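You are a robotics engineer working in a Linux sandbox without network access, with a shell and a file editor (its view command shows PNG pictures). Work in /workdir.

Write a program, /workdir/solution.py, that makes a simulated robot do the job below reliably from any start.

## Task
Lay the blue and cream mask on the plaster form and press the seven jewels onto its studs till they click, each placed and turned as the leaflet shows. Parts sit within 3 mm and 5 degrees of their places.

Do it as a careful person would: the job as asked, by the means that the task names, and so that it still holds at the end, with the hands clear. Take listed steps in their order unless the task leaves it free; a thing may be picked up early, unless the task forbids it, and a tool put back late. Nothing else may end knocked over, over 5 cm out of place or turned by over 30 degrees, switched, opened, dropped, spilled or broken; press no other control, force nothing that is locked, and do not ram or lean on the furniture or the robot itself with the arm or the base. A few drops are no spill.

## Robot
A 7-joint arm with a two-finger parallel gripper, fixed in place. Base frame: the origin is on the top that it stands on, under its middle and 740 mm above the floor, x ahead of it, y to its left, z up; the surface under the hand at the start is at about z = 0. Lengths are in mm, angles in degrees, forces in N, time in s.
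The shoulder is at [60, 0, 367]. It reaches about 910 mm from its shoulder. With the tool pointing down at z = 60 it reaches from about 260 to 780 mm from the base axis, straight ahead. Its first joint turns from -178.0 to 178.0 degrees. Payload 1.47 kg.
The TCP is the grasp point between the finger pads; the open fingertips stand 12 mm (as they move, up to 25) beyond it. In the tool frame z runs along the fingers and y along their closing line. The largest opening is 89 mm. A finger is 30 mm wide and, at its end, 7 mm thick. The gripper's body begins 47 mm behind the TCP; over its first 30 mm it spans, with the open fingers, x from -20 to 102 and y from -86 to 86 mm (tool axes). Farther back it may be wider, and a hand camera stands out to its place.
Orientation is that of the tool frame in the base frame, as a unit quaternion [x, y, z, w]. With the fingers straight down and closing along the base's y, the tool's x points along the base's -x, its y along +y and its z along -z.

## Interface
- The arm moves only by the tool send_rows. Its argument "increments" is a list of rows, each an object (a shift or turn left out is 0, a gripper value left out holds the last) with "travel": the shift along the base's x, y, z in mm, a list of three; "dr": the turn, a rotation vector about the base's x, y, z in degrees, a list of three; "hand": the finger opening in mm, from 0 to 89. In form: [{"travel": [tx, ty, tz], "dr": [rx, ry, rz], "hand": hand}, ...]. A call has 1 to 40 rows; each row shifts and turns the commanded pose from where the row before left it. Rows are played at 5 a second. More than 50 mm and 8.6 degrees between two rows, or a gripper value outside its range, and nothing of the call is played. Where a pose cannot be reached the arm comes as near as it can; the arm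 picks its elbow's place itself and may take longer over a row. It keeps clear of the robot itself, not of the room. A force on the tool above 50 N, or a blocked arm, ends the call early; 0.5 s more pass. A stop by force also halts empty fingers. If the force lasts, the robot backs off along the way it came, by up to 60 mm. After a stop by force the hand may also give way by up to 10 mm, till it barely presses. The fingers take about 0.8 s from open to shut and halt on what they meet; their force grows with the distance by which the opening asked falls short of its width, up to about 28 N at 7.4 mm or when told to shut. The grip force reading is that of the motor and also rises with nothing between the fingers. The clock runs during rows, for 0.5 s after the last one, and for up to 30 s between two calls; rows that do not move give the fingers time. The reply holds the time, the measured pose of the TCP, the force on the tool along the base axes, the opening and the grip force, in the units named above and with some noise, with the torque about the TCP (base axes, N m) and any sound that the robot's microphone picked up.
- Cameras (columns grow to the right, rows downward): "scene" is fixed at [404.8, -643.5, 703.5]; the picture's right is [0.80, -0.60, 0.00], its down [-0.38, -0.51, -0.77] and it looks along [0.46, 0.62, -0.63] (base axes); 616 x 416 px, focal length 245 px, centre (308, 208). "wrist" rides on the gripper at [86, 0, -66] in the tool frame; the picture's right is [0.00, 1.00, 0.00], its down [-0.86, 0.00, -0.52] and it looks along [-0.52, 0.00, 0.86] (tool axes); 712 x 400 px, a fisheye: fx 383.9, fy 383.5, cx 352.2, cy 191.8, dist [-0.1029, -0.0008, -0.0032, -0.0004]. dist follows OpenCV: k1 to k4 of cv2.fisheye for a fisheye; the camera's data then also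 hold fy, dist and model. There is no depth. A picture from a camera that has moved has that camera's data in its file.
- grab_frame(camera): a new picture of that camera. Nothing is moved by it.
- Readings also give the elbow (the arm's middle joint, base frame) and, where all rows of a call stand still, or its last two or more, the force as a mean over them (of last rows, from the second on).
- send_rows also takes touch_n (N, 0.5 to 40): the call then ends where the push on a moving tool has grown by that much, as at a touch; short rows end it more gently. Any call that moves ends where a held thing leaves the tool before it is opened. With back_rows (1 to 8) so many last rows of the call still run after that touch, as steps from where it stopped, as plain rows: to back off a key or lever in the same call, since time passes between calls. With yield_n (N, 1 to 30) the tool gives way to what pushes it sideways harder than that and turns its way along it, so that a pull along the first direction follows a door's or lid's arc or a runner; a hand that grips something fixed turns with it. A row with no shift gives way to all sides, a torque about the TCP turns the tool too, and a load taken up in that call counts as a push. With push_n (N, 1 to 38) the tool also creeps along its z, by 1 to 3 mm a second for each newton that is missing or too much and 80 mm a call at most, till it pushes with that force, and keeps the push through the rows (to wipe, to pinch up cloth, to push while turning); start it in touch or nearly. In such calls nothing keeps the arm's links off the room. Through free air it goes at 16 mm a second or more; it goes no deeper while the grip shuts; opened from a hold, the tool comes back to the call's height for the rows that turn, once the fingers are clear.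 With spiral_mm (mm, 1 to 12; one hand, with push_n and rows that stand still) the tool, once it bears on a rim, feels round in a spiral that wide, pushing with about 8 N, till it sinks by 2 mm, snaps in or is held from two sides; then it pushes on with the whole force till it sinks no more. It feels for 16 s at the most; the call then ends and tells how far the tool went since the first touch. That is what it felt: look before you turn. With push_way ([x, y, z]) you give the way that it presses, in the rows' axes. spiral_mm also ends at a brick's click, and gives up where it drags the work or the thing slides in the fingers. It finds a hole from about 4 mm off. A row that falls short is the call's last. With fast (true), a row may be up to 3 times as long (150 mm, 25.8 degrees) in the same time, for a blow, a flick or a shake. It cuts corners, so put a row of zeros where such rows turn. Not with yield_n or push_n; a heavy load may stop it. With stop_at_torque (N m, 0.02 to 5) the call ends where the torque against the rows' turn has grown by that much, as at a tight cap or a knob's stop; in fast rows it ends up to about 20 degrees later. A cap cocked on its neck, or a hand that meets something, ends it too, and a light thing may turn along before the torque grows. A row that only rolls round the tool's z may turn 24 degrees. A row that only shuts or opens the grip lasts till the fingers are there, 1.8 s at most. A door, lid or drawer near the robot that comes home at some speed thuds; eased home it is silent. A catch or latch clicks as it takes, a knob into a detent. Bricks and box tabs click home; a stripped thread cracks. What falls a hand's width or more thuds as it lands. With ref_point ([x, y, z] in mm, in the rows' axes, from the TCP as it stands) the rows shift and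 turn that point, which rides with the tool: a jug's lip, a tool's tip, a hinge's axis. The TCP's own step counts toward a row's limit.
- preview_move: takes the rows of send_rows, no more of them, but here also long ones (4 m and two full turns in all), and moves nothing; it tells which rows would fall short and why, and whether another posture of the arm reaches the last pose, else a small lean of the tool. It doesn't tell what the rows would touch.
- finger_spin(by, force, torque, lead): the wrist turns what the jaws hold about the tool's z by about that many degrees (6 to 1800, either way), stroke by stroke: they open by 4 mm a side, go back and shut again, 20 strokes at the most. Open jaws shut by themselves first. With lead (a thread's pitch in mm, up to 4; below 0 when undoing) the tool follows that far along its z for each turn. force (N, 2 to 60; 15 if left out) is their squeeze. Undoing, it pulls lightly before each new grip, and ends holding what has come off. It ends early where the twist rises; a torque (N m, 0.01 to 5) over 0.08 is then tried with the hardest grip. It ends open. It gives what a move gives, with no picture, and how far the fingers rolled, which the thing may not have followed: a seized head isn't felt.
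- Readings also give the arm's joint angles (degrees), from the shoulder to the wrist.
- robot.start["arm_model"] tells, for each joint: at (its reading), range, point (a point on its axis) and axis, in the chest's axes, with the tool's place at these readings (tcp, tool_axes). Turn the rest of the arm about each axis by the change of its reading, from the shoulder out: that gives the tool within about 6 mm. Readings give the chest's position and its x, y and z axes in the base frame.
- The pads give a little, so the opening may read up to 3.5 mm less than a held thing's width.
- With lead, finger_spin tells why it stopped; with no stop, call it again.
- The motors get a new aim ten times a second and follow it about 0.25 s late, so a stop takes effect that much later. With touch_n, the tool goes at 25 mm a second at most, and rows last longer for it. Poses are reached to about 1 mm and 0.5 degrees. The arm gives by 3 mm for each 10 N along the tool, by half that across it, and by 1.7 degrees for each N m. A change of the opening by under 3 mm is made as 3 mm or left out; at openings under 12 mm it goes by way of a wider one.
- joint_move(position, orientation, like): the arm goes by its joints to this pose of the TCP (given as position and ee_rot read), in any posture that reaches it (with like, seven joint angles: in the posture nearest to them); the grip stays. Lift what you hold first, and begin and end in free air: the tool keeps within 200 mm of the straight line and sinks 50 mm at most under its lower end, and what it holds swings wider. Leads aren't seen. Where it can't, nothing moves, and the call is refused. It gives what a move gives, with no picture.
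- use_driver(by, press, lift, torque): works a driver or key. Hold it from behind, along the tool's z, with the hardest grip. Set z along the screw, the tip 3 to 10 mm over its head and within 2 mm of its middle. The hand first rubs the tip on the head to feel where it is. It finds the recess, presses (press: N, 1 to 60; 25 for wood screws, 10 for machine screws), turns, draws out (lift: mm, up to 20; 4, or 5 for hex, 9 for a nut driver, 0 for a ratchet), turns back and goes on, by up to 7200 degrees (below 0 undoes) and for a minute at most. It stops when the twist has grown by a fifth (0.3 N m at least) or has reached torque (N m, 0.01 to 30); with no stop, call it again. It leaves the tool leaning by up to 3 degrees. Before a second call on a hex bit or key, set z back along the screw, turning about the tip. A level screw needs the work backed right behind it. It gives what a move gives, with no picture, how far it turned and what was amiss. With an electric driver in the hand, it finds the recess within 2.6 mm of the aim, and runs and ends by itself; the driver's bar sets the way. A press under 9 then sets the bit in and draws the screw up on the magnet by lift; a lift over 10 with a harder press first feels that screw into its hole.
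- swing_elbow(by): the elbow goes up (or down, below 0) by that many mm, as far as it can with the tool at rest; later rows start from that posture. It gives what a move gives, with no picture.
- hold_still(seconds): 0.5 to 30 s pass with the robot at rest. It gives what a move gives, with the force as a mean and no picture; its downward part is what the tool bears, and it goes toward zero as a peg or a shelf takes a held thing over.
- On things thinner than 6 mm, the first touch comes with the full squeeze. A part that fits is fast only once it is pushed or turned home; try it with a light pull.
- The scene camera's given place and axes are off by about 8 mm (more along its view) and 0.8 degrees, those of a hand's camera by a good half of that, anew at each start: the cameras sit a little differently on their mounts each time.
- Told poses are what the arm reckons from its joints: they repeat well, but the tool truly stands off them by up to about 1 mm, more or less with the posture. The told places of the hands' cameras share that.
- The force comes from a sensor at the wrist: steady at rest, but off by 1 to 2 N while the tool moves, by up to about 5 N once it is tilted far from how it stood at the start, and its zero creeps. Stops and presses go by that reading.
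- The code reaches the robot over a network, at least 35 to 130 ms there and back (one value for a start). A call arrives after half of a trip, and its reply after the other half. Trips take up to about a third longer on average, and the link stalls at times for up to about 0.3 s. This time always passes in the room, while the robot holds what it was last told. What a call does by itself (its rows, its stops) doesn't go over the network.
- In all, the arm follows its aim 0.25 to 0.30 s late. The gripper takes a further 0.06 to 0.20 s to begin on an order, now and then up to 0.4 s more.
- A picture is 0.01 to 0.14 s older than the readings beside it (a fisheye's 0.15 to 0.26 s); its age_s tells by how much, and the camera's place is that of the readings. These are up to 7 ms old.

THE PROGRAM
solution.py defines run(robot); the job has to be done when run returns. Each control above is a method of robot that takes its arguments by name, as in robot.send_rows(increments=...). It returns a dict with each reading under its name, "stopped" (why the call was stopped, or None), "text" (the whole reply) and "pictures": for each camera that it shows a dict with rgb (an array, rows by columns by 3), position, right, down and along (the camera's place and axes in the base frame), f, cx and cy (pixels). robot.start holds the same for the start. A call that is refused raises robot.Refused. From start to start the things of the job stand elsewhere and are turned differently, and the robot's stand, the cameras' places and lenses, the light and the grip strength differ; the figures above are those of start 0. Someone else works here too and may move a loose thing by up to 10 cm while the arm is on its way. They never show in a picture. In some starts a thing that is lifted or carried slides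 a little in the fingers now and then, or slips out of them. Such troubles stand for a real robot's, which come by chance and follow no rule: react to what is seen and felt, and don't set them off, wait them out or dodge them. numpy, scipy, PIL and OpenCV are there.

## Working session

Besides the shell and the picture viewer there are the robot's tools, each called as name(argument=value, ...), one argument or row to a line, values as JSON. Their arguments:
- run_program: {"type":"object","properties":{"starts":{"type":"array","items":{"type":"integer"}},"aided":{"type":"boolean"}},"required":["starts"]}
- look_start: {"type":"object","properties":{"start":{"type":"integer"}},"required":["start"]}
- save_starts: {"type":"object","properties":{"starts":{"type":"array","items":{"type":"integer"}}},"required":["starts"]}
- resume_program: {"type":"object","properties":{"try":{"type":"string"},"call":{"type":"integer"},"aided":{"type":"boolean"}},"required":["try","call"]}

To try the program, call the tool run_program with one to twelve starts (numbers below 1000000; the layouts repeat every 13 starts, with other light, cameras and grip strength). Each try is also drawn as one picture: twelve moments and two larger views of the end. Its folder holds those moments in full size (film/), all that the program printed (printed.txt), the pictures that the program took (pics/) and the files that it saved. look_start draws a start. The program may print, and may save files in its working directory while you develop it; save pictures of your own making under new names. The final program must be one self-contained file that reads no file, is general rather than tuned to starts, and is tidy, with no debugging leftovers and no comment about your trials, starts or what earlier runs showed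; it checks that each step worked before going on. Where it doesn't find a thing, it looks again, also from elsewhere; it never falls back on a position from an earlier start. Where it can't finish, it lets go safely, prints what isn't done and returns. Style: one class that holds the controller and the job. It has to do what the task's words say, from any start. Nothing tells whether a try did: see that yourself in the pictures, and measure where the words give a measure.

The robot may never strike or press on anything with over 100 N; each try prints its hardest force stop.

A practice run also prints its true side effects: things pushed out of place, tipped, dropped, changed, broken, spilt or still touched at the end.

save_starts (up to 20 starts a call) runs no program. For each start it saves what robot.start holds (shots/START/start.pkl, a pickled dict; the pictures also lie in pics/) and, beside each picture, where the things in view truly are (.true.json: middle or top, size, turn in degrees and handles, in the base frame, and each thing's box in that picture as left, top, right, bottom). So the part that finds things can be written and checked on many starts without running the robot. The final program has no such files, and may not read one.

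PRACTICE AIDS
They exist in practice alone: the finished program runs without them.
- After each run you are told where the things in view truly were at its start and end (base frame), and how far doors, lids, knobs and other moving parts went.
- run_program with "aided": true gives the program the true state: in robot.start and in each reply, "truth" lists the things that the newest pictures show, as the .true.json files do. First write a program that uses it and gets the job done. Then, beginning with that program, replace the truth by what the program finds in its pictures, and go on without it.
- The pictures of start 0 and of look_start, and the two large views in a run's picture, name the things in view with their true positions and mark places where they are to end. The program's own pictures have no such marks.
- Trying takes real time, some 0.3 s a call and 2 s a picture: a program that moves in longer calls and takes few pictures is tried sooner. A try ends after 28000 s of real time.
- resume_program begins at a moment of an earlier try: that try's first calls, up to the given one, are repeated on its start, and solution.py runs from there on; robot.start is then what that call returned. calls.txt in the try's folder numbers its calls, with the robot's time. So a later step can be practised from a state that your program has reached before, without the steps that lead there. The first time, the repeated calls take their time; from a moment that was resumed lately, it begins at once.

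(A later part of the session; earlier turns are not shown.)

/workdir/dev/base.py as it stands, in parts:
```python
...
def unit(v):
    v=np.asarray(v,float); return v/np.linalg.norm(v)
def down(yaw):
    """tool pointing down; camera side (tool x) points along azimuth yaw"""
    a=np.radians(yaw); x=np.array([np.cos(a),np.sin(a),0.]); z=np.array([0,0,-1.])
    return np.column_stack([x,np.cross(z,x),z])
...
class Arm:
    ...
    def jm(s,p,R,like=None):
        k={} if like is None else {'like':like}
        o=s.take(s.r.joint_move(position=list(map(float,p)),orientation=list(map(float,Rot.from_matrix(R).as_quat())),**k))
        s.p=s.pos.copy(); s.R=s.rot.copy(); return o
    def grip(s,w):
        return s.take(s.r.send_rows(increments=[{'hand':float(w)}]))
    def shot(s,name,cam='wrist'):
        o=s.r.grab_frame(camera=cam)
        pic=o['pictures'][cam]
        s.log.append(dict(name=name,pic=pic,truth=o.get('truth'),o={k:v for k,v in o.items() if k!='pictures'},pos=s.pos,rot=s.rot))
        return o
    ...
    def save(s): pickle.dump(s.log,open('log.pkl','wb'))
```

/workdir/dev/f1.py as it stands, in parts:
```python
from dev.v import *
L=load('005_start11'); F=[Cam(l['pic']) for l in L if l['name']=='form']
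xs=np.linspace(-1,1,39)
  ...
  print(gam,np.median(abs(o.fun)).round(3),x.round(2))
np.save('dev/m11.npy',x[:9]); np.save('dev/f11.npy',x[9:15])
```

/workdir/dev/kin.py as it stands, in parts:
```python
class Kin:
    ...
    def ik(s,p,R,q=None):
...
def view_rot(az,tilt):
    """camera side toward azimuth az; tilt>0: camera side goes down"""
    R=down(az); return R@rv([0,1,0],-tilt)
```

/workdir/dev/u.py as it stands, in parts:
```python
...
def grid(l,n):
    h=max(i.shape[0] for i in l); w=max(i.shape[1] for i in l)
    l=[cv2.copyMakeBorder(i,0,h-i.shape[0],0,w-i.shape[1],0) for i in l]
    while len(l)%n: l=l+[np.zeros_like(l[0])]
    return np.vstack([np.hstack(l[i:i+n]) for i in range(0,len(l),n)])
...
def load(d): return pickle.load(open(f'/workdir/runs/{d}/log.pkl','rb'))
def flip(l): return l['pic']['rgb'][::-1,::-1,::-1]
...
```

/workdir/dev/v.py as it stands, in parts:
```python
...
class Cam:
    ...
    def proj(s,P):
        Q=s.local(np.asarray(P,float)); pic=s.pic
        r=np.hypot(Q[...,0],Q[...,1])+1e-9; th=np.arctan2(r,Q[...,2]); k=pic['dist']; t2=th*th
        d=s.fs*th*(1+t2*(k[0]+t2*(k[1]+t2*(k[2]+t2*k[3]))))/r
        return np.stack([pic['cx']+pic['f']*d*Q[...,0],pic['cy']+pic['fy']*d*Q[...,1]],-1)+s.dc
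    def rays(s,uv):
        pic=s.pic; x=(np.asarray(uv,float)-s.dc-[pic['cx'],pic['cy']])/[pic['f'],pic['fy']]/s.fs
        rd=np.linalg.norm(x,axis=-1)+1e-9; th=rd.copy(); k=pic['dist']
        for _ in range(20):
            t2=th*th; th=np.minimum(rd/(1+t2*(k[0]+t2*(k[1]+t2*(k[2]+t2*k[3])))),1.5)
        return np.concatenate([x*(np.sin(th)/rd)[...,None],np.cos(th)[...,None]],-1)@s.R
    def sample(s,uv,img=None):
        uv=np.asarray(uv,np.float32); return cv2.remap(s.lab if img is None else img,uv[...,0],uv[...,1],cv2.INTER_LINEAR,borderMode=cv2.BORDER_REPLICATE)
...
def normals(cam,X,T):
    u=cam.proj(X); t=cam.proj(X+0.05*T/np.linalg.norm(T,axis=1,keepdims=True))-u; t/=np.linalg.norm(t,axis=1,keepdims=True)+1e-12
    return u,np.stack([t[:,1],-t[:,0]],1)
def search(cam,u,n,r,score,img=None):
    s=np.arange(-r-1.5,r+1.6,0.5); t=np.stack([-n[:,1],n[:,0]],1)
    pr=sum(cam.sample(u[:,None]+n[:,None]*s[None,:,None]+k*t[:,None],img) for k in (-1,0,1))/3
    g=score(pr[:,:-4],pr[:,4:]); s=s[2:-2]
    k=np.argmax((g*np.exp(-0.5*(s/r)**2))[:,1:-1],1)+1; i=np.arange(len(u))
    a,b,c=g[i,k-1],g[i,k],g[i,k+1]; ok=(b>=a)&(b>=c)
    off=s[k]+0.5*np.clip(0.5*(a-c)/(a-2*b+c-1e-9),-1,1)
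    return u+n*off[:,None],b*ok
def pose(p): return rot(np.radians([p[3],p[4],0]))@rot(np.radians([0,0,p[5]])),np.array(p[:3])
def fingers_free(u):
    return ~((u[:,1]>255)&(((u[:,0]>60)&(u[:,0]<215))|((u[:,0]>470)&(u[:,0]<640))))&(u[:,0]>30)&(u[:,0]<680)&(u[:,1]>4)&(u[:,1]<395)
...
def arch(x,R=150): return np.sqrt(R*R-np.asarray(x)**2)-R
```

View /workdir/pics/a.png

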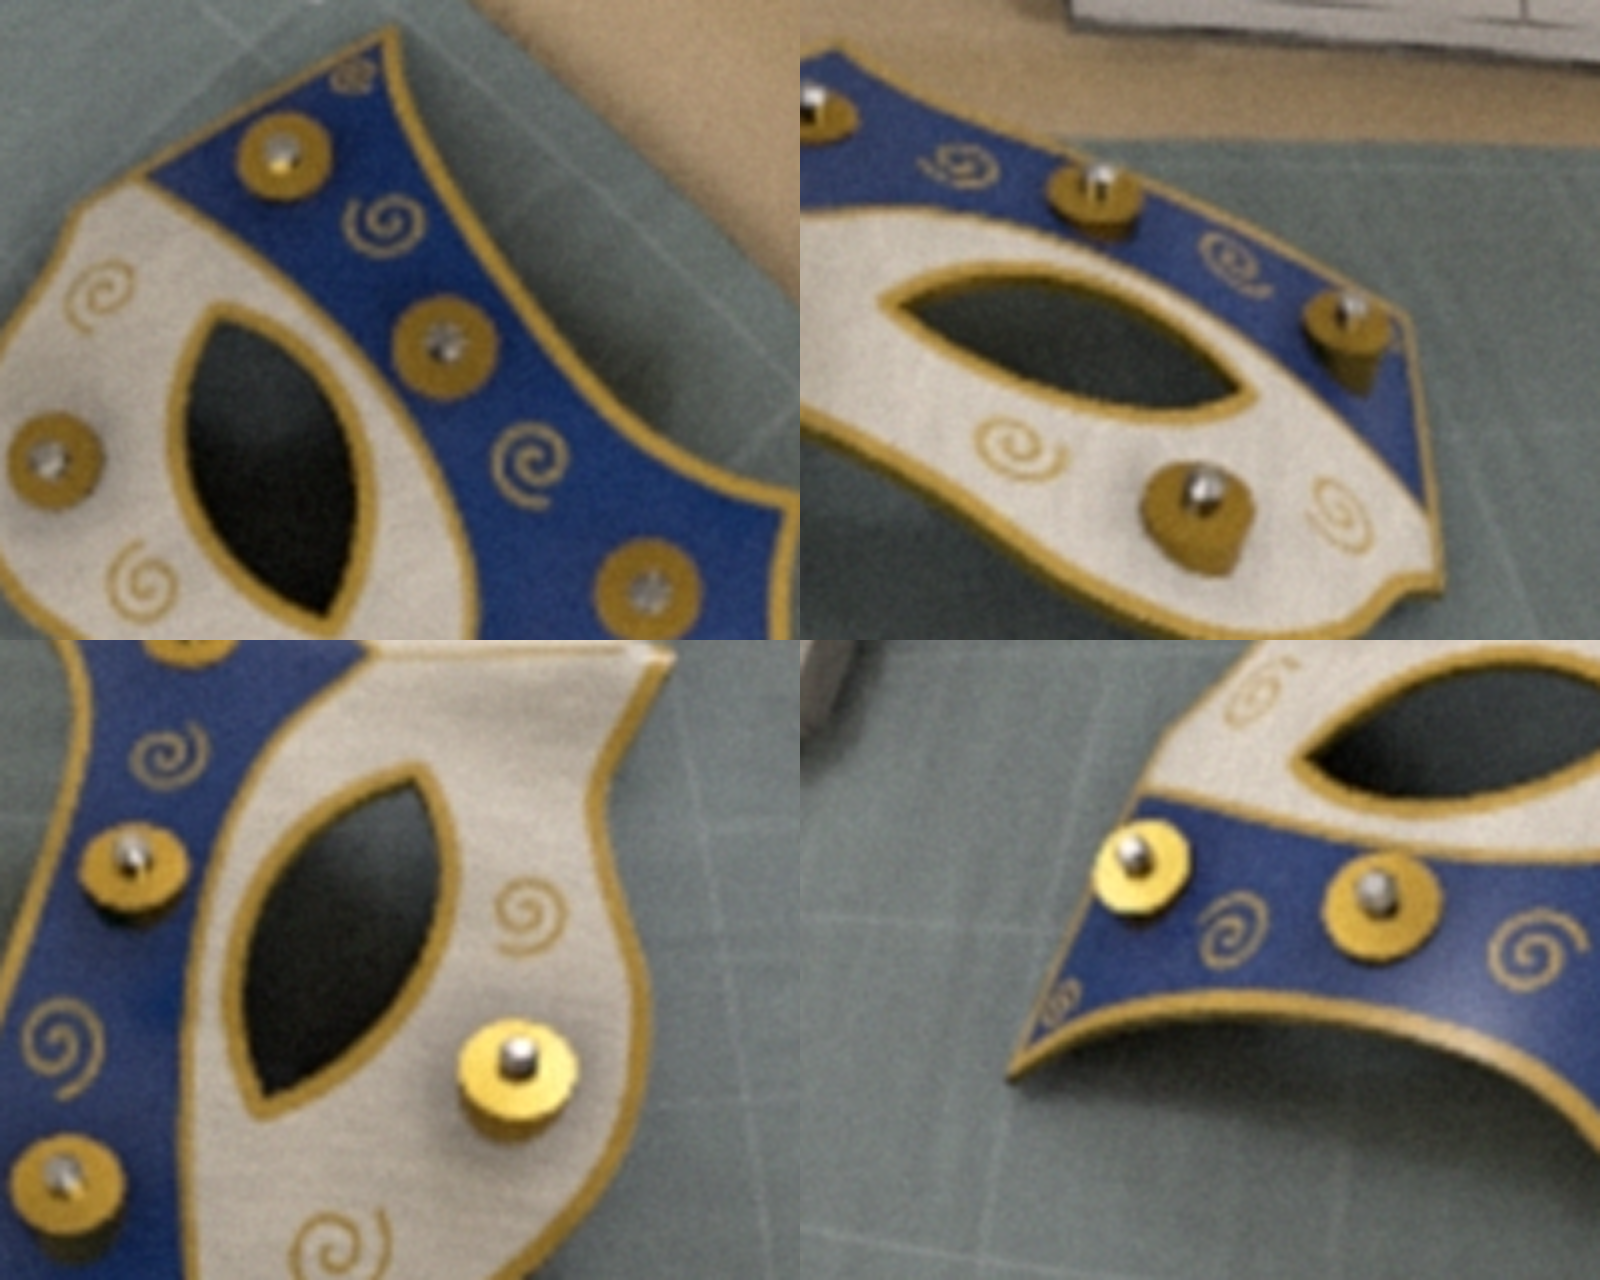

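```bash
cd /workdir; cat > dev/m1.py <<'EOF'
from dev.v import *
L=load('005_start11'); m=np.load('dev/m11.npy')
M=[Cam(l['pic']).set(m) for l in L if l['name']=='mask']; F=[Cam(l['pic']).set(m) for l in L if l['name']=='form']
def ortho(c,p,h,s=0.25):
    X,Y=np.meshgrid(np.arange(-100,100,s)+s/2,-(np.arange(-56,56,s)+s/2)); R,t=pose(p)
    return c.sample(c.proj(np.stack([X,Y,h+arch(X)],-1)@R.T+t),c.rgb.astype(np.float32))
if __name__=='__main__':
  idx=[0,1,2,6,7,8,9,10]
  def gold(i): return (i[...,0]-i[...,2])/(i.sum(-1)+30)
  def cost(x):
    A=[gold(ortho(M[i],[x[0],x[1],9.7,0,0,x[2]],x[3],.5)) for i in idx]; A=np.array(A); A=np.r_[A,A[:,:,::-1]]
    return np.abs(A-A.mean(0))[:,45:110,20:-20].mean()
  from scipy.optimize import minimize
  o=minimize(cost,[119,356,-14,36.],method='Powell',options=dict(xtol=1e-2,ftol=1e-4)); print(o.x,o.fun); x=o.x
  np.save('dev/mask11.npy',x)
  A=np.array([ortho(M[i],[x[0],x[1],9.7,0,0,x[2]],x[3],.125) for i in (0,1)]).mean(0)
  B=np.array([ortho(F[i],np.load('dev/f11.npy'),46,.125) for i in (0,1,2)]).mean(0); B=np.clip((B-100)*2.2,0,255)
  ims=[]
  for I in (A,B):
    I=np.ascontiguousarray(I[...,::-1]).astype(np.uint8)
    for g in range(-100,101,10):
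        cv2.line(I,(800+g*8,0),(800+g*8,896),(0,0,255) if g==0 else (90,90,90),1); cv2.putText(I,str(g),(800+g*8,12),0,.5,(255,255,0))
        cv2.line(I,(0,448-g*8),(1600,448-g*8),(0,0,255) if g==0 else (90,90,90),1); cv2.putText(I,str(g),(0,448-g*8),0,.5,(255,255,0))
    ims.append(I)
  cv2.imwrite('pics/a.png',np.vstack([ims[0],ims[1][360:]]))
EOF
python3 -m dev.m1
```

```text
[ 95.40011355 254.2633216  -10.32052626  18.18404644] 0.0031995596
```

View /workdir/pics/a.png

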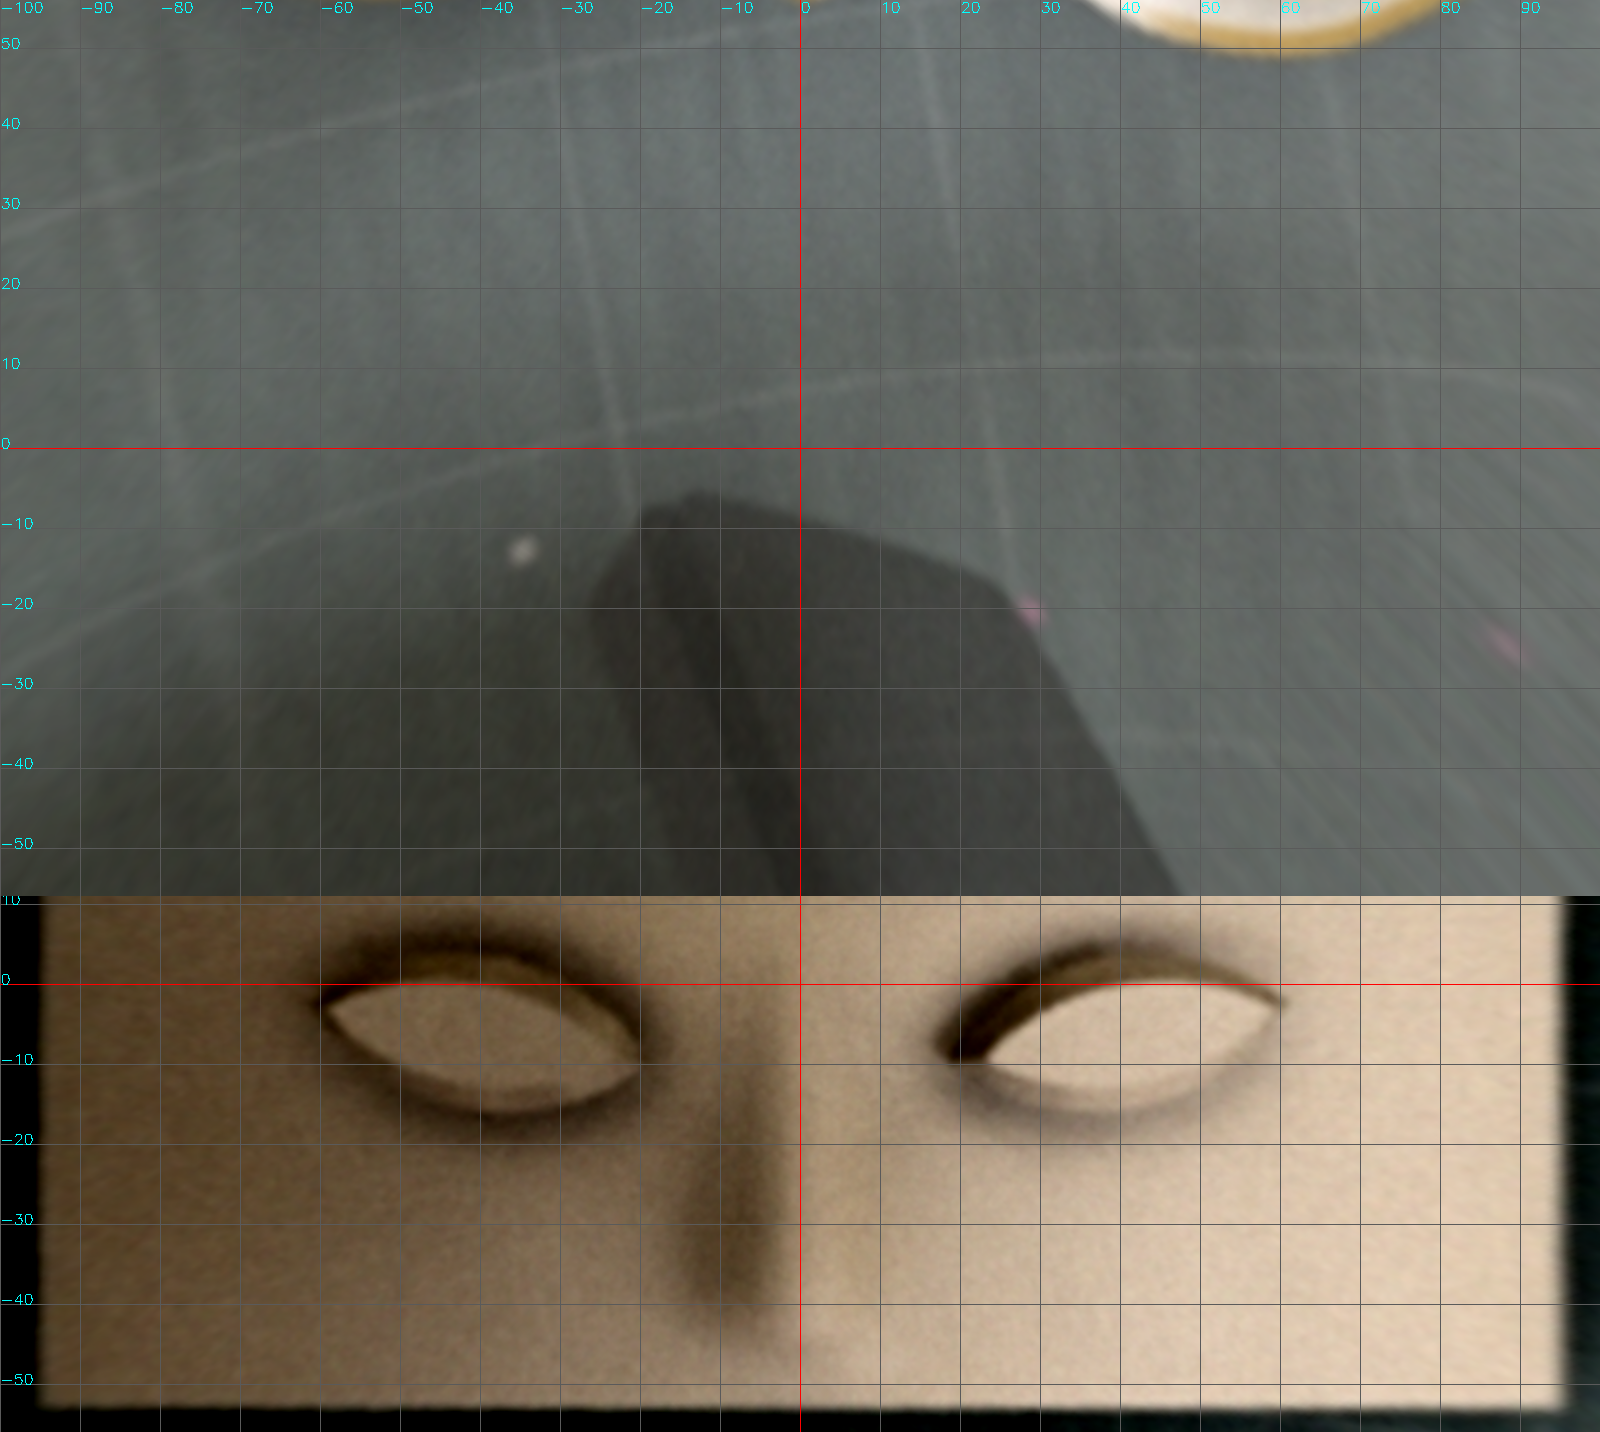

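```bash
cd /workdir; python3 - <<'EOF'
s=open('dev/m1.py').read()
s=s.replace("o=minimize(cost,[119,356,-14,36.],method='Powell',options=dict(xtol=1e-2,ftol=1e-4)); print(o.x,o.fun); x=o.x",
"""f=lambda z:[119+z[0]*np.cos(np.radians(14)),356-z[0]*np.sin(np.radians(14)),z[1],z[2]]
  z0=np.array([0,-14,36.]); o=minimize(lambda z:cost(f(z)),z0,method='Nelder-Mead',options=dict(xatol=1e-2,initial_simplex=np.vstack([z0,z0+np.eye(3)*.5]))); x=np.array(f(o.x)); print(x,o.fun)""")
s=s.replace("np.vstack([ims[0],ims[1][360:]])","ims[0]")
open('dev/m1.py','w').write(s)
EOF
python3 -m dev.m1
```

```text
[117.72745703 356.3172806  -13.89105466  34.94520864] 0.061277955770492554
```

View /workdir/pics/a.png

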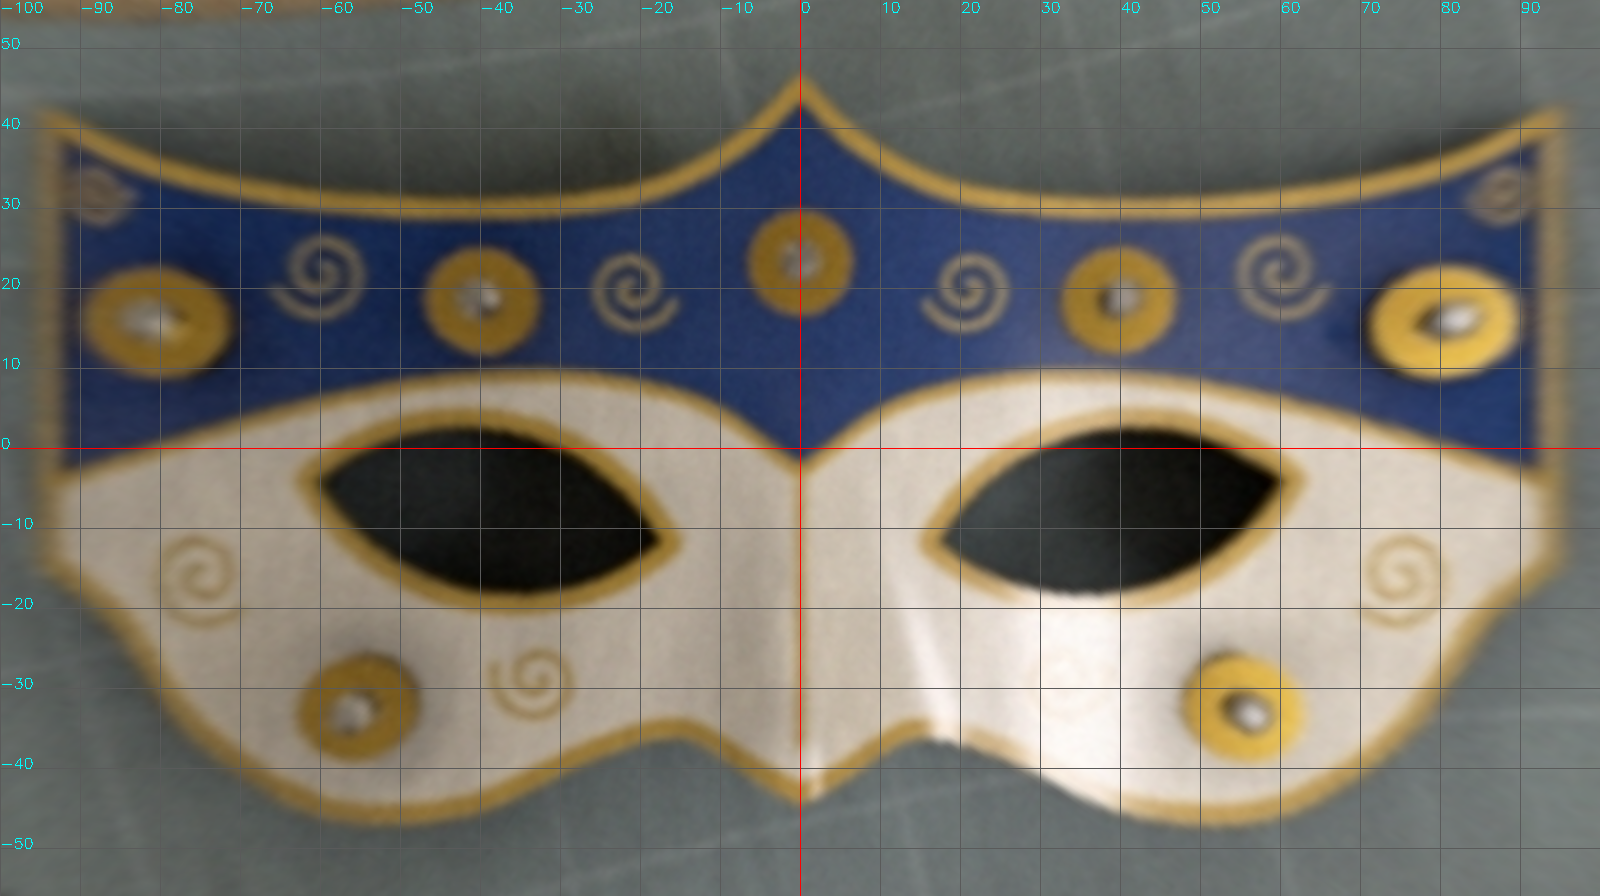

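```bash
cd /workdir; cat > dev/m2.py <<'EOF'
from dev.v import *
from scipy.interpolate import CubicSpline
L=load('005_start11'); m=np.load('dev/m11.npy')
M=[Cam(l['pic']).set(m) for l in L if l['name']=='mask']
for c in M: c.lin=(c.rgb.astype(np.float32)/255)**2.2
# curve: xs, ys, side(+1: gold lies at +y), channel
C=[([2,8,15,24,40,60,76,90],[41.5,35.5,31.5,29.3,28.6,29.2,31.7,37.3],1,'blue'),
   ([3,10,20,32,50,70,90],[0.8,5.8,9,10,8.7,4,-2],-1,'blue'),
   ([20,30,40,52,64,75,84,90],[-34.3,-38.3,-42.7,-44.5,-41.8,-33,-21.5,-15.5],-1,'cream'),
   ([17,24,33,43,53,61],[-8,-1.5,3.2,5,3.3,-1],-1,'cream'),
   ([18,26,35,45,53,61],[-15,-19.3,-20.8,-19,-14.8,-7.5],1,'cream')]
B0=np.array([[0,23,38],[39,18.5,34],[77,15.5,20],[54,-32,29.]])
n0=[len(c[0]) for c in C]
x=np.r_[117.7,356.3,9.7,0,0,-13.9, 35.5,150,92.3,6.5, B0.ravel(), np.concatenate([c[1] for c in C]), np.zeros(3*len(M))]
def model(x):
    h,Rr,xe,rb=x[6:10]; B=x[10:22].reshape(4,3); k=22; P=[];T=[];K=[]
    for (xs,_,side,kind) in C:
        sp=CubicSpline(xs,x[k:k+len(xs)]); k+=len(xs); u=np.arange(xs[0],xs[-1]+.1,2.)
        P.append(np.c_[u,sp(u),h+arch(u,Rr)]); T.append(np.c_[u*0+1,sp(u,1),-u/np.sqrt(150**2-u*u)]*side); K+=[kind]*len(u)
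    u=np.arange(0,27,2.); P.append(np.c_[u*0+xe,u,u*0+h+arch(xe,Rr)]); T.append(np.c_[u*0,u*0-1,u*0]); K+=['blue']*len(u)
    a=np.radians(np.arange(0,360,15)+7.5)
    for i,b in enumerate(B):
        P.append(b*[i>0,1,1]+rb*np.c_[np.cos(a),np.sin(a),0*a]); T.append(np.c_[-np.sin(a),np.cos(a),0*a]); K+=['bblue' if i<3 else 'bcream']*len(a)
    P=np.vstack(P);T=np.vstack(T)
    return np.vstack([P,P*[-1,1,1]]),np.vstack([T,T*[1,-1,-1]]),np.array(K+K)
def world(x):
    P,T,K=model(x); R,t=pose(x[:6]); return P@R.T+t,T@R.T,K
for r in (7,5,4,3,2,2):
    P,T,K=world(x); obs=[]; D=x[-3*len(M):].reshape(-1,3)
    for c,d in zip(M,D):
        u,n=normals(c,P+d,T); out=np.cross(T,[0,0,1])
        # n points to the gold side
        s=np.sign(((c.proj(P+d-out*.1)-u)*n).sum(1)); n=n*s[:,None]
        blue=np.char.endswith(K,'blue'); boss=np.char.startswith(K,'bb')|np.char.startswith(K,'bc')
        w=np.where(blue[:,None],[1,0,-.5],[0.2,0,-1])
        f,g=search(c,u,n,r,lambda i,o:((o-i)*w[:,None]).sum(-1),c.lin)
        k=fingers_free(u)&(g>.04)&(~boss|(((P-c.c)*out).sum(1)>0))
        N=np.c_[(P-P.mean(0))[:,:2]*0,0*g]; 
        obs.append((k,f[k],n[k]))
    def res(x):
        P,_,_=world(x); D=x[-3*len(M):].reshape(-1,3)
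        return np.r_[np.concatenate([((c.proj(P[k]+d)-f)*n).sum(1) for c,d,(k,f,n) in zip(M,D,obs)]),(x[2]-9.7)*100,x[3:5]*100,x[10]*10,(x[1]-356.3+(x[0]-117.7)*.25)*100,D.ravel()*.7]
    o=least_squares(res,x,loss='cauchy',f_scale=max(.4,r/5),max_nfev=15); x=o.x
    print(r,len(o.fun),np.median(abs(o.fun)).round(3),x[:22].round(2))
k=22
for c in C: print(c[0],list(map(float,x[k:k+len(c[0])].round(2)))); k+=len(c[0])
print(x[k:].reshape(-1,3).round(2).T)
np.save('dev/mask11b.npy',x)
# stud tops
R,t=pose(x[:6]); B=x[10:22].reshape(4,3); ims=[]
for i in (3,4,5,10):
    c=M[i]; d=x[k:].reshape(-1,3)[i]
    for b in B:
        b=R@b+t+d; v=b-c.c; e=np.cross(v,[0,0,1]); e/=np.linalg.norm(e)
        X,Z=np.meshgrid(np.arange(-11,11,.05),np.arange(10,-10,-.05)); I=c.sample(c.proj(b+X[...,None]*e+Z[...,None]*np.array([0,0,1])),c.rgb)[...,::-1].copy()
        for z in (0,5): cv2.line(I,(0,200-20*z),(440,200-20*z),(0,0,255))
        for z in (-2,2): cv2.line(I,(220+20*z,0),(220+20*z,400),(0,255,0))
        ims.append(cv2.resize(I,None,fx=.7,fy=.7))
cv2.imwrite('pics/a.png',grid(ims,4))
EOF
python3 -m dev.m2
```

```text
7 4613 0.154 [117.62 355.5    9.7    0.     0.   -13.89  35.05 149.15  92.68   6.27   0.    23.22  35.9   39.03  18.34  33.19  76.93  15.25  20.27  53.97 -31.75  29.67]
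5 4825 0.129 [117.84 356.26   9.7    0.     0.   -13.89  34.87 149.16  92.71   6.3    0.    23.14  35.78  39.01  18.18  32.86  76.96  15.17  20.03  54.   -31.86  29.49]
4 4733 0.123 [117.82 356.27   9.7    0.     0.   -13.89  34.81 149.23  92.74   6.31  -0.    22.95  35.72  39.03  17.98  32.8   77.    14.96  19.94  54.03 -32.05  29.42]
3 4563 0.116 [117.82 356.27   9.7    0.     0.   -13.89  34.77 149.23  92.76   6.31   0.    22.96  35.68  39.05  17.99  32.73  77.03  14.97  19.88  54.07 -32.05  29.39]
2 4233 0.104 [117.82 356.27   9.7    0.     0.   -13.89  34.7  149.25  92.81   6.31   0.    22.97  35.61  39.06  18.    32.64  77.06  14.99  19.8   54.09 -32.05  29.32]
2 4249 0.105 [117.82 356.27   9.7    0.     0.   -13.89  34.71 149.25  92.8    6.31  -0.    22.97  35.63  39.06  18.    32.66  77.06  14.99  19.79  54.08 -32.05  29.32]
[2, 8, 15, 24, 40, 60, 76, 90] [41.5, 36.39, 32.44, 29.94, 28.81, 29.77, 32.59, 37.88]
[3, 10, 20, 32, 50, 70, 90] [-0.31, 4.74, 8.13, 9.45, 8.05, 3.4, -2.95]
[20, 30, 40, 52, 64, 75, 84, 90] [-34.36, -38.09, -42.63, -44.52, -41.63, -32.88, -20.88, -15.33]
[17, 24, 33, 43, 53, 61] [-7.42, -0.62, 3.77, 5.1, 3.24, -1.01]
[18, 26, 35, 45, 53, 61] [-15.71, -19.65, -21.21, -19.86, -16.13, -8.79]
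[[ 0.14 -0.18  0.21  0.12  0.01 -0.23 -0.28 -0.01 -0.12  0.04  0.29]
 [ 0.17  0.09 -0.01  0.03  0.04 -0.16 -0.15  0.01  0.22 -0.07 -0.17]
 [ 0.05 -0.02  0.22 -0.09  0.03 -0.04 -0.07 -0.04  0.1   0.05 -0.18]]
```

View /workdir/pics/a.png

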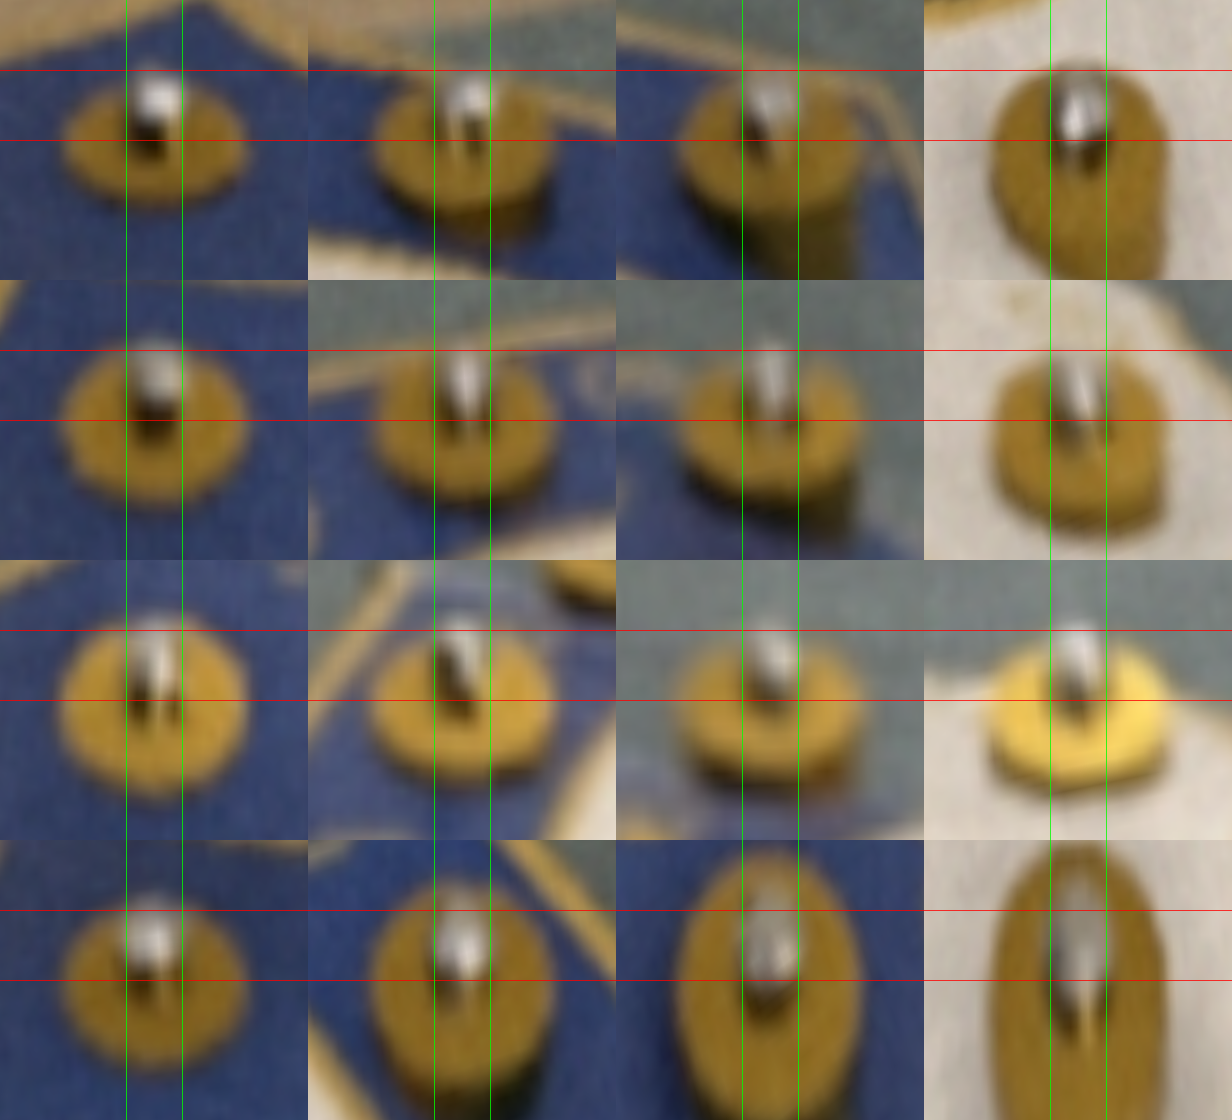

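```bash
cd /workdir; cat > dev/e4.py <<'EOF'
def run(robot):
    a=Arm(robot); K=Kin(robot.start)
    sc=robot.start['pictures']['scene']; c=sc['position']; 
    h=unit(np.r_[sc['along'][:2],0]); az=np.degrees(np.arctan2(h[1],h[0]))
    p=c+h*400; p[2]=260
    for d,w in ((90,30),(0,30),(0,89),(180,30),(-90,30)):
        R=down(az+d); q=K.ik(p,R)
        if q is None: print('no',d); continue
        try: o=a.jm(p,R,like=list(np.degrees(q)))
        except robot.Refused as e: print(e); continue
        a.grip(w); a.shot('hand','scene'); a.log[-1]['q']=o['joint angles']
    for p,R in (([450,0,250],view_rot(0,20)),([350,250,250],view_rot(45,20)),([350,-250,250],view_rot(-45,20)),([400,0,400],view_rot(0,70)),([400,0,400],view_rot(-90,80))):
        q=K.ik(np.array(p,float),R)
        try: o=a.jm(p,R,like=None if q is None else list(np.degrees(q)))
        except robot.Refused as e: print(e); continue
        a.grip(89); a.shot('rig')
    a.save()
EOF
cat dev/base.py dev/kin.py dev/e4.py > solution.py
```

```text
(no output)
```

run_program(
  starts=[4],
  aided=true,
)

```text
start 4: the program ran to its end; ended at 37 s after 30 calls; force stops 0; side effects: none; picture: runs/007_start4/film.png
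truly, at the start (base frame, mm): plaster face form middle [310.0, 259.0, 37.0], turned 0.0 degrees; blue and cream mask middle [81.0, 368.0, 32.0], turned -176.0 degrees; red teardrop jewel middle [603.0, 357.0, 16.0], turned 110.0 degrees; green pointed jewel middle [447.0, 269.0, 16.0], turned -94.0 degrees; green pointed jewel middle [414.0, 177.0, 16.0], turned 2.0 degrees; purple round jewel middle [265.0, 134.0, 7.0], turned -59.0 degrees; purple round jewel middle [503.0, 400.0, 16.0], turned -127.0 degrees; orange square jewel middle [678.0, 303.0, 16.0], turned -128.0 degrees; orange square jewel middle [511.0, 204.0, 16.0], turned 104.0 degrees; jewel project board middle [310.0, 295.0, 5.0], turned 0.0 degrees
truly, at the end (base frame, mm): plaster face form middle [310.0, 259.0, 37.0], turned 0.0 degrees; blue and cream mask middle [81.0, 368.0, 32.0], turned -176.0 degrees; red teardrop jewel middle [603.0, 357.0, 16.0], turned 110.0 degrees; green pointed jewel middle [447.0, 269.0, 16.0], turned -94.0 degrees; green pointed jewel middle [414.0, 177.0, 16.0], turned 2.0 degrees; purple round jewel middle [265.0, 134.0, 7.0], turned -59.0 degrees; purple round jewel middle [503.0, 400.0, 16.0], turned -127.0 degrees; orange square jewel middle [678.0, 303.0, 16.0], turned -128.0 degrees; orange square jewel middle [511.0, 204.0, 16.0], turned 104.0 degrees
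```

```bash
cd /workdir; python3 - <<'EOF'
from dev.v import *
L=load('007_start4'); ims=[]
def pp(pic,P):
    Q=(P-pic['position'])@np.array([pic['right'],pic['down'],pic['along']]).T
    return (Q[...,:2]/Q[...,2:]*pic['f']+[pic['cx'],pic['cy']]).astype(np.float32)
for i,l in enumerate([l for l in L if l['name']=='hand'][:5]):
    print(l['q'],l['pos'])
    A,Z=np.meshgrid(np.arange(-140,140,.8),np.arange(-330,50,.8)); ax=0 if i in (0,4) else 1
    P=l['pos']+A[...,None]*l['rot'][:,ax]+Z[...,None]*l['rot'][:,2]; u=pp(l['pic'],P)
    I=cv2.remap(l['pic']['rgb'],u[...,0],u[...,1],cv2.INTER_CUBIC)[...,::-1].copy()
    for g in range(-100,101,50): cv2.line(I,(int((g+140)/.8),0),(int((g+140)/.8),500),(0,255,0))
    for g in range(-300,1,50): cv2.line(I,(0,int((g+330)/.8)),(500,int((g+330)/.8)),(0,255,0)); cv2.putText(I,str(g),(0,int((g+330)/.8)),0,.5,(0,255,255))
    ims.append(I)
cv2.imwrite('pics/a.png',grid(ims,5))
cv2.imwrite('pics/b.png',grid([flip(l) for l in L if l['name']=='rig'],2)[::1,::1])
EOF
```

```text
[18.4, -28.6, 0.4, 155.4, 0.3, 53.2, 26.2] [346.5  97.6 260. ]
[17.9, -28.6, 0.8, 155.4, 0.5, 53.1, 115.9] [346.6  97.5 259.7]
[17.9, -28.6, 0.8, 155.4, 0.5, 53.1, 115.8] [346.6  97.5 259.6]
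[19.0, -28.6, -0.3, 155.3, -0.1, 53.2, -63.8] [346.9  97.6 259.9]
[19.4, -28.6, -0.8, 155.4, -0.3, 53.2, -153.6] [346.7  97.2 259.7]
```

View /workdir/pics/a.png

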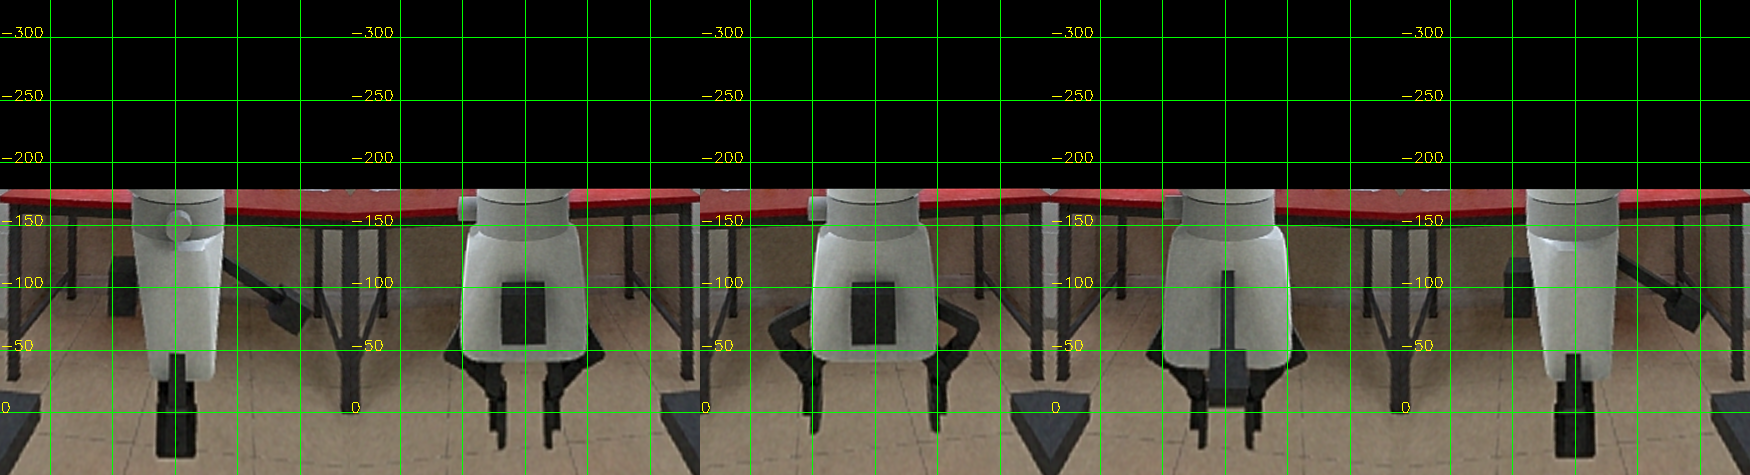

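View /workdir/pics/b.png

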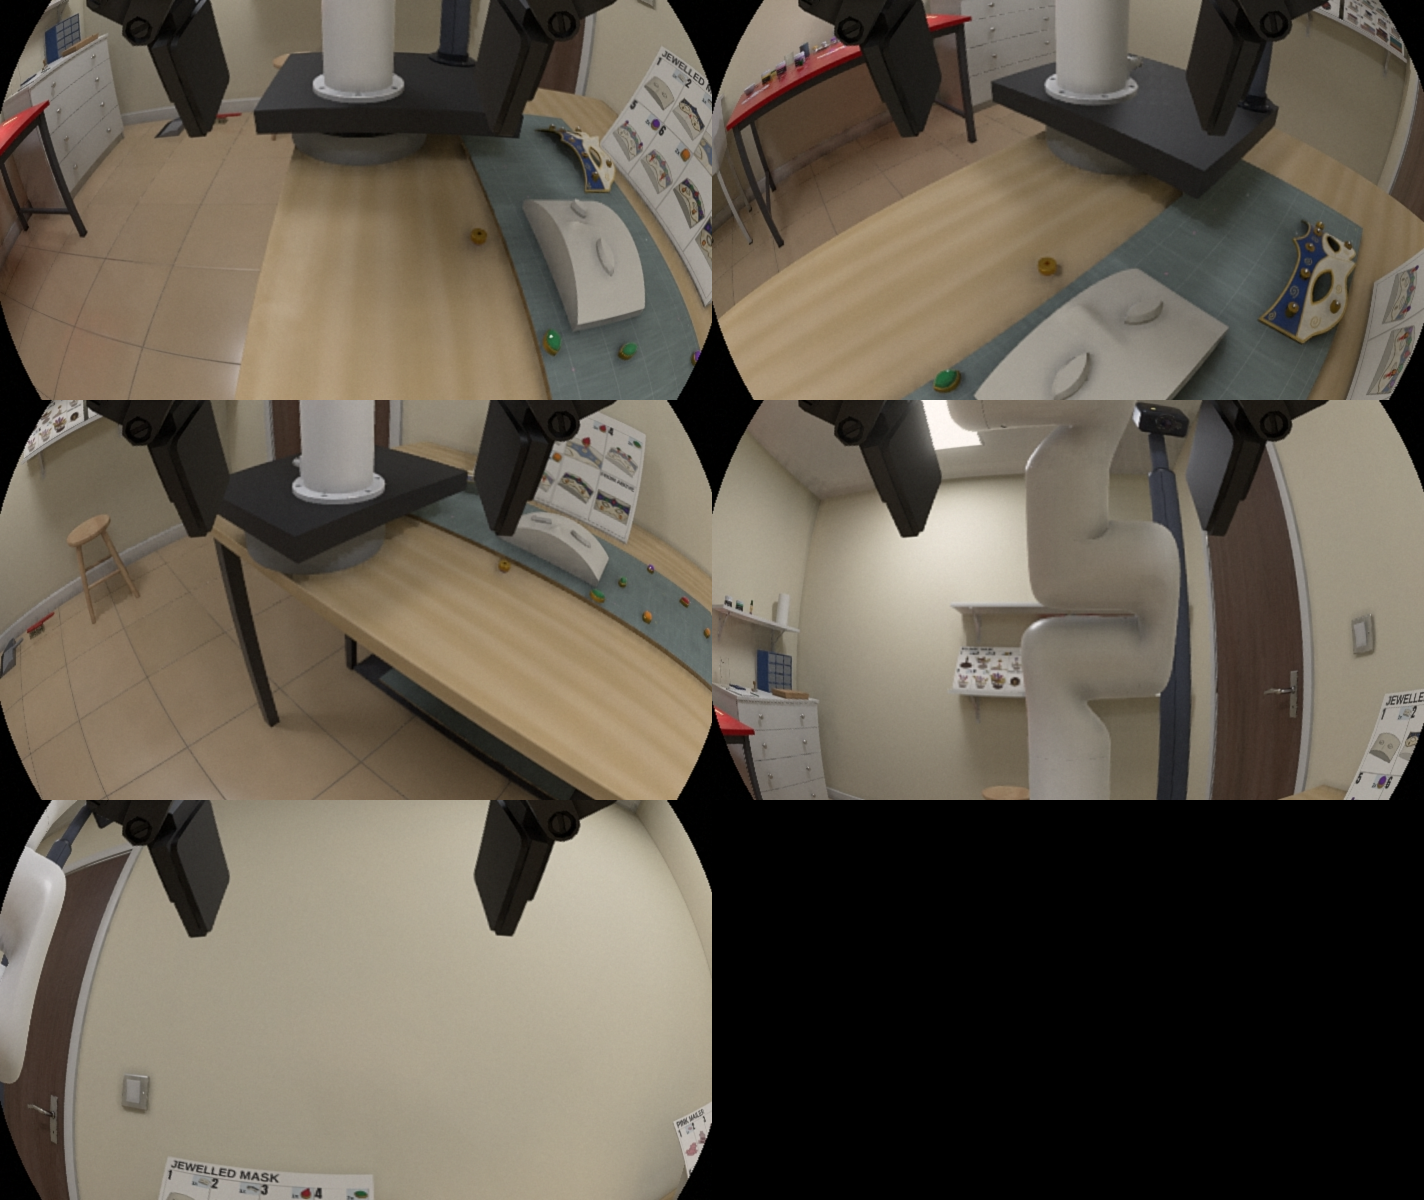

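```bash
cd /workdir; python3 - <<'EOF'
from dev.v import *
L=[l for l in load('007_start4') if l['name']=='rig']
def tri(obs):
    A=np.zeros((3,3));b=np.zeros(3)
    for i,(u,v) in obs:
        c=Cam(L[i]['pic']); d=c.rays([711-u,399-v]); M=np.eye(3)-np.outer(d,d); A+=M;b+=M@c.c
    return np.linalg.solve(A,b).round()
print(tri([(0,(255,111)),(1,(280,75)),(2,(295,135))]),tri([(0,(256,133)),(1,(281,102)),(2,(296,163))]),tri([(1,(486,171)),(2,(467,74))]),tri([(0,(452,60)),(1,(545,104))]))
c=Cam(L[1]['pic']); d=c.rays([711-565,399-109]); print(c.c+d*(100-c.c[2])/d[2])
c=Cam(L[0]['pic']); d=c.rays([711-290,399-53]); print(c.c+d*(100-c.c[2])/d[2])
ims=[]
for s in (0,1,2,3,6,7,8,9,10,12,16,21):
    pic=pickle.load(open(f'shots/{s}/start.pkl','rb'))['pictures']['scene']
    X,Y=np.meshgrid(np.arange(-300,300,2.),-np.arange(-300,300,2.)); Q=(np.stack([X,Y,X*0+100],-1)-pic['position'])@np.array([pic['right'],pic['down'],pic['along']]).T
    u=(Q[...,:2]/Q[...,2:]*pic['f']+[pic['cx'],pic['cy']]).astype(np.float32)
    I=cv2.remap(pic['rgb'],u[...,0],u[...,1],1)[...,::-1].copy(); cv2.rectangle(I,(150-80,150-110),(150+80,150+55),(0,255,0)); ims.append(I)
cv2.imwrite('pics/a.png',grid(ims,6))
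EOF
```

```text
[ 136. -129.  102.] [ 135. -131.   65.] [139. 205.  96.] [-130.  174.   89.]
[-113.77515413  212.67569282  100.        ]
[-129.34406787 -128.33433695  100.        ]
```

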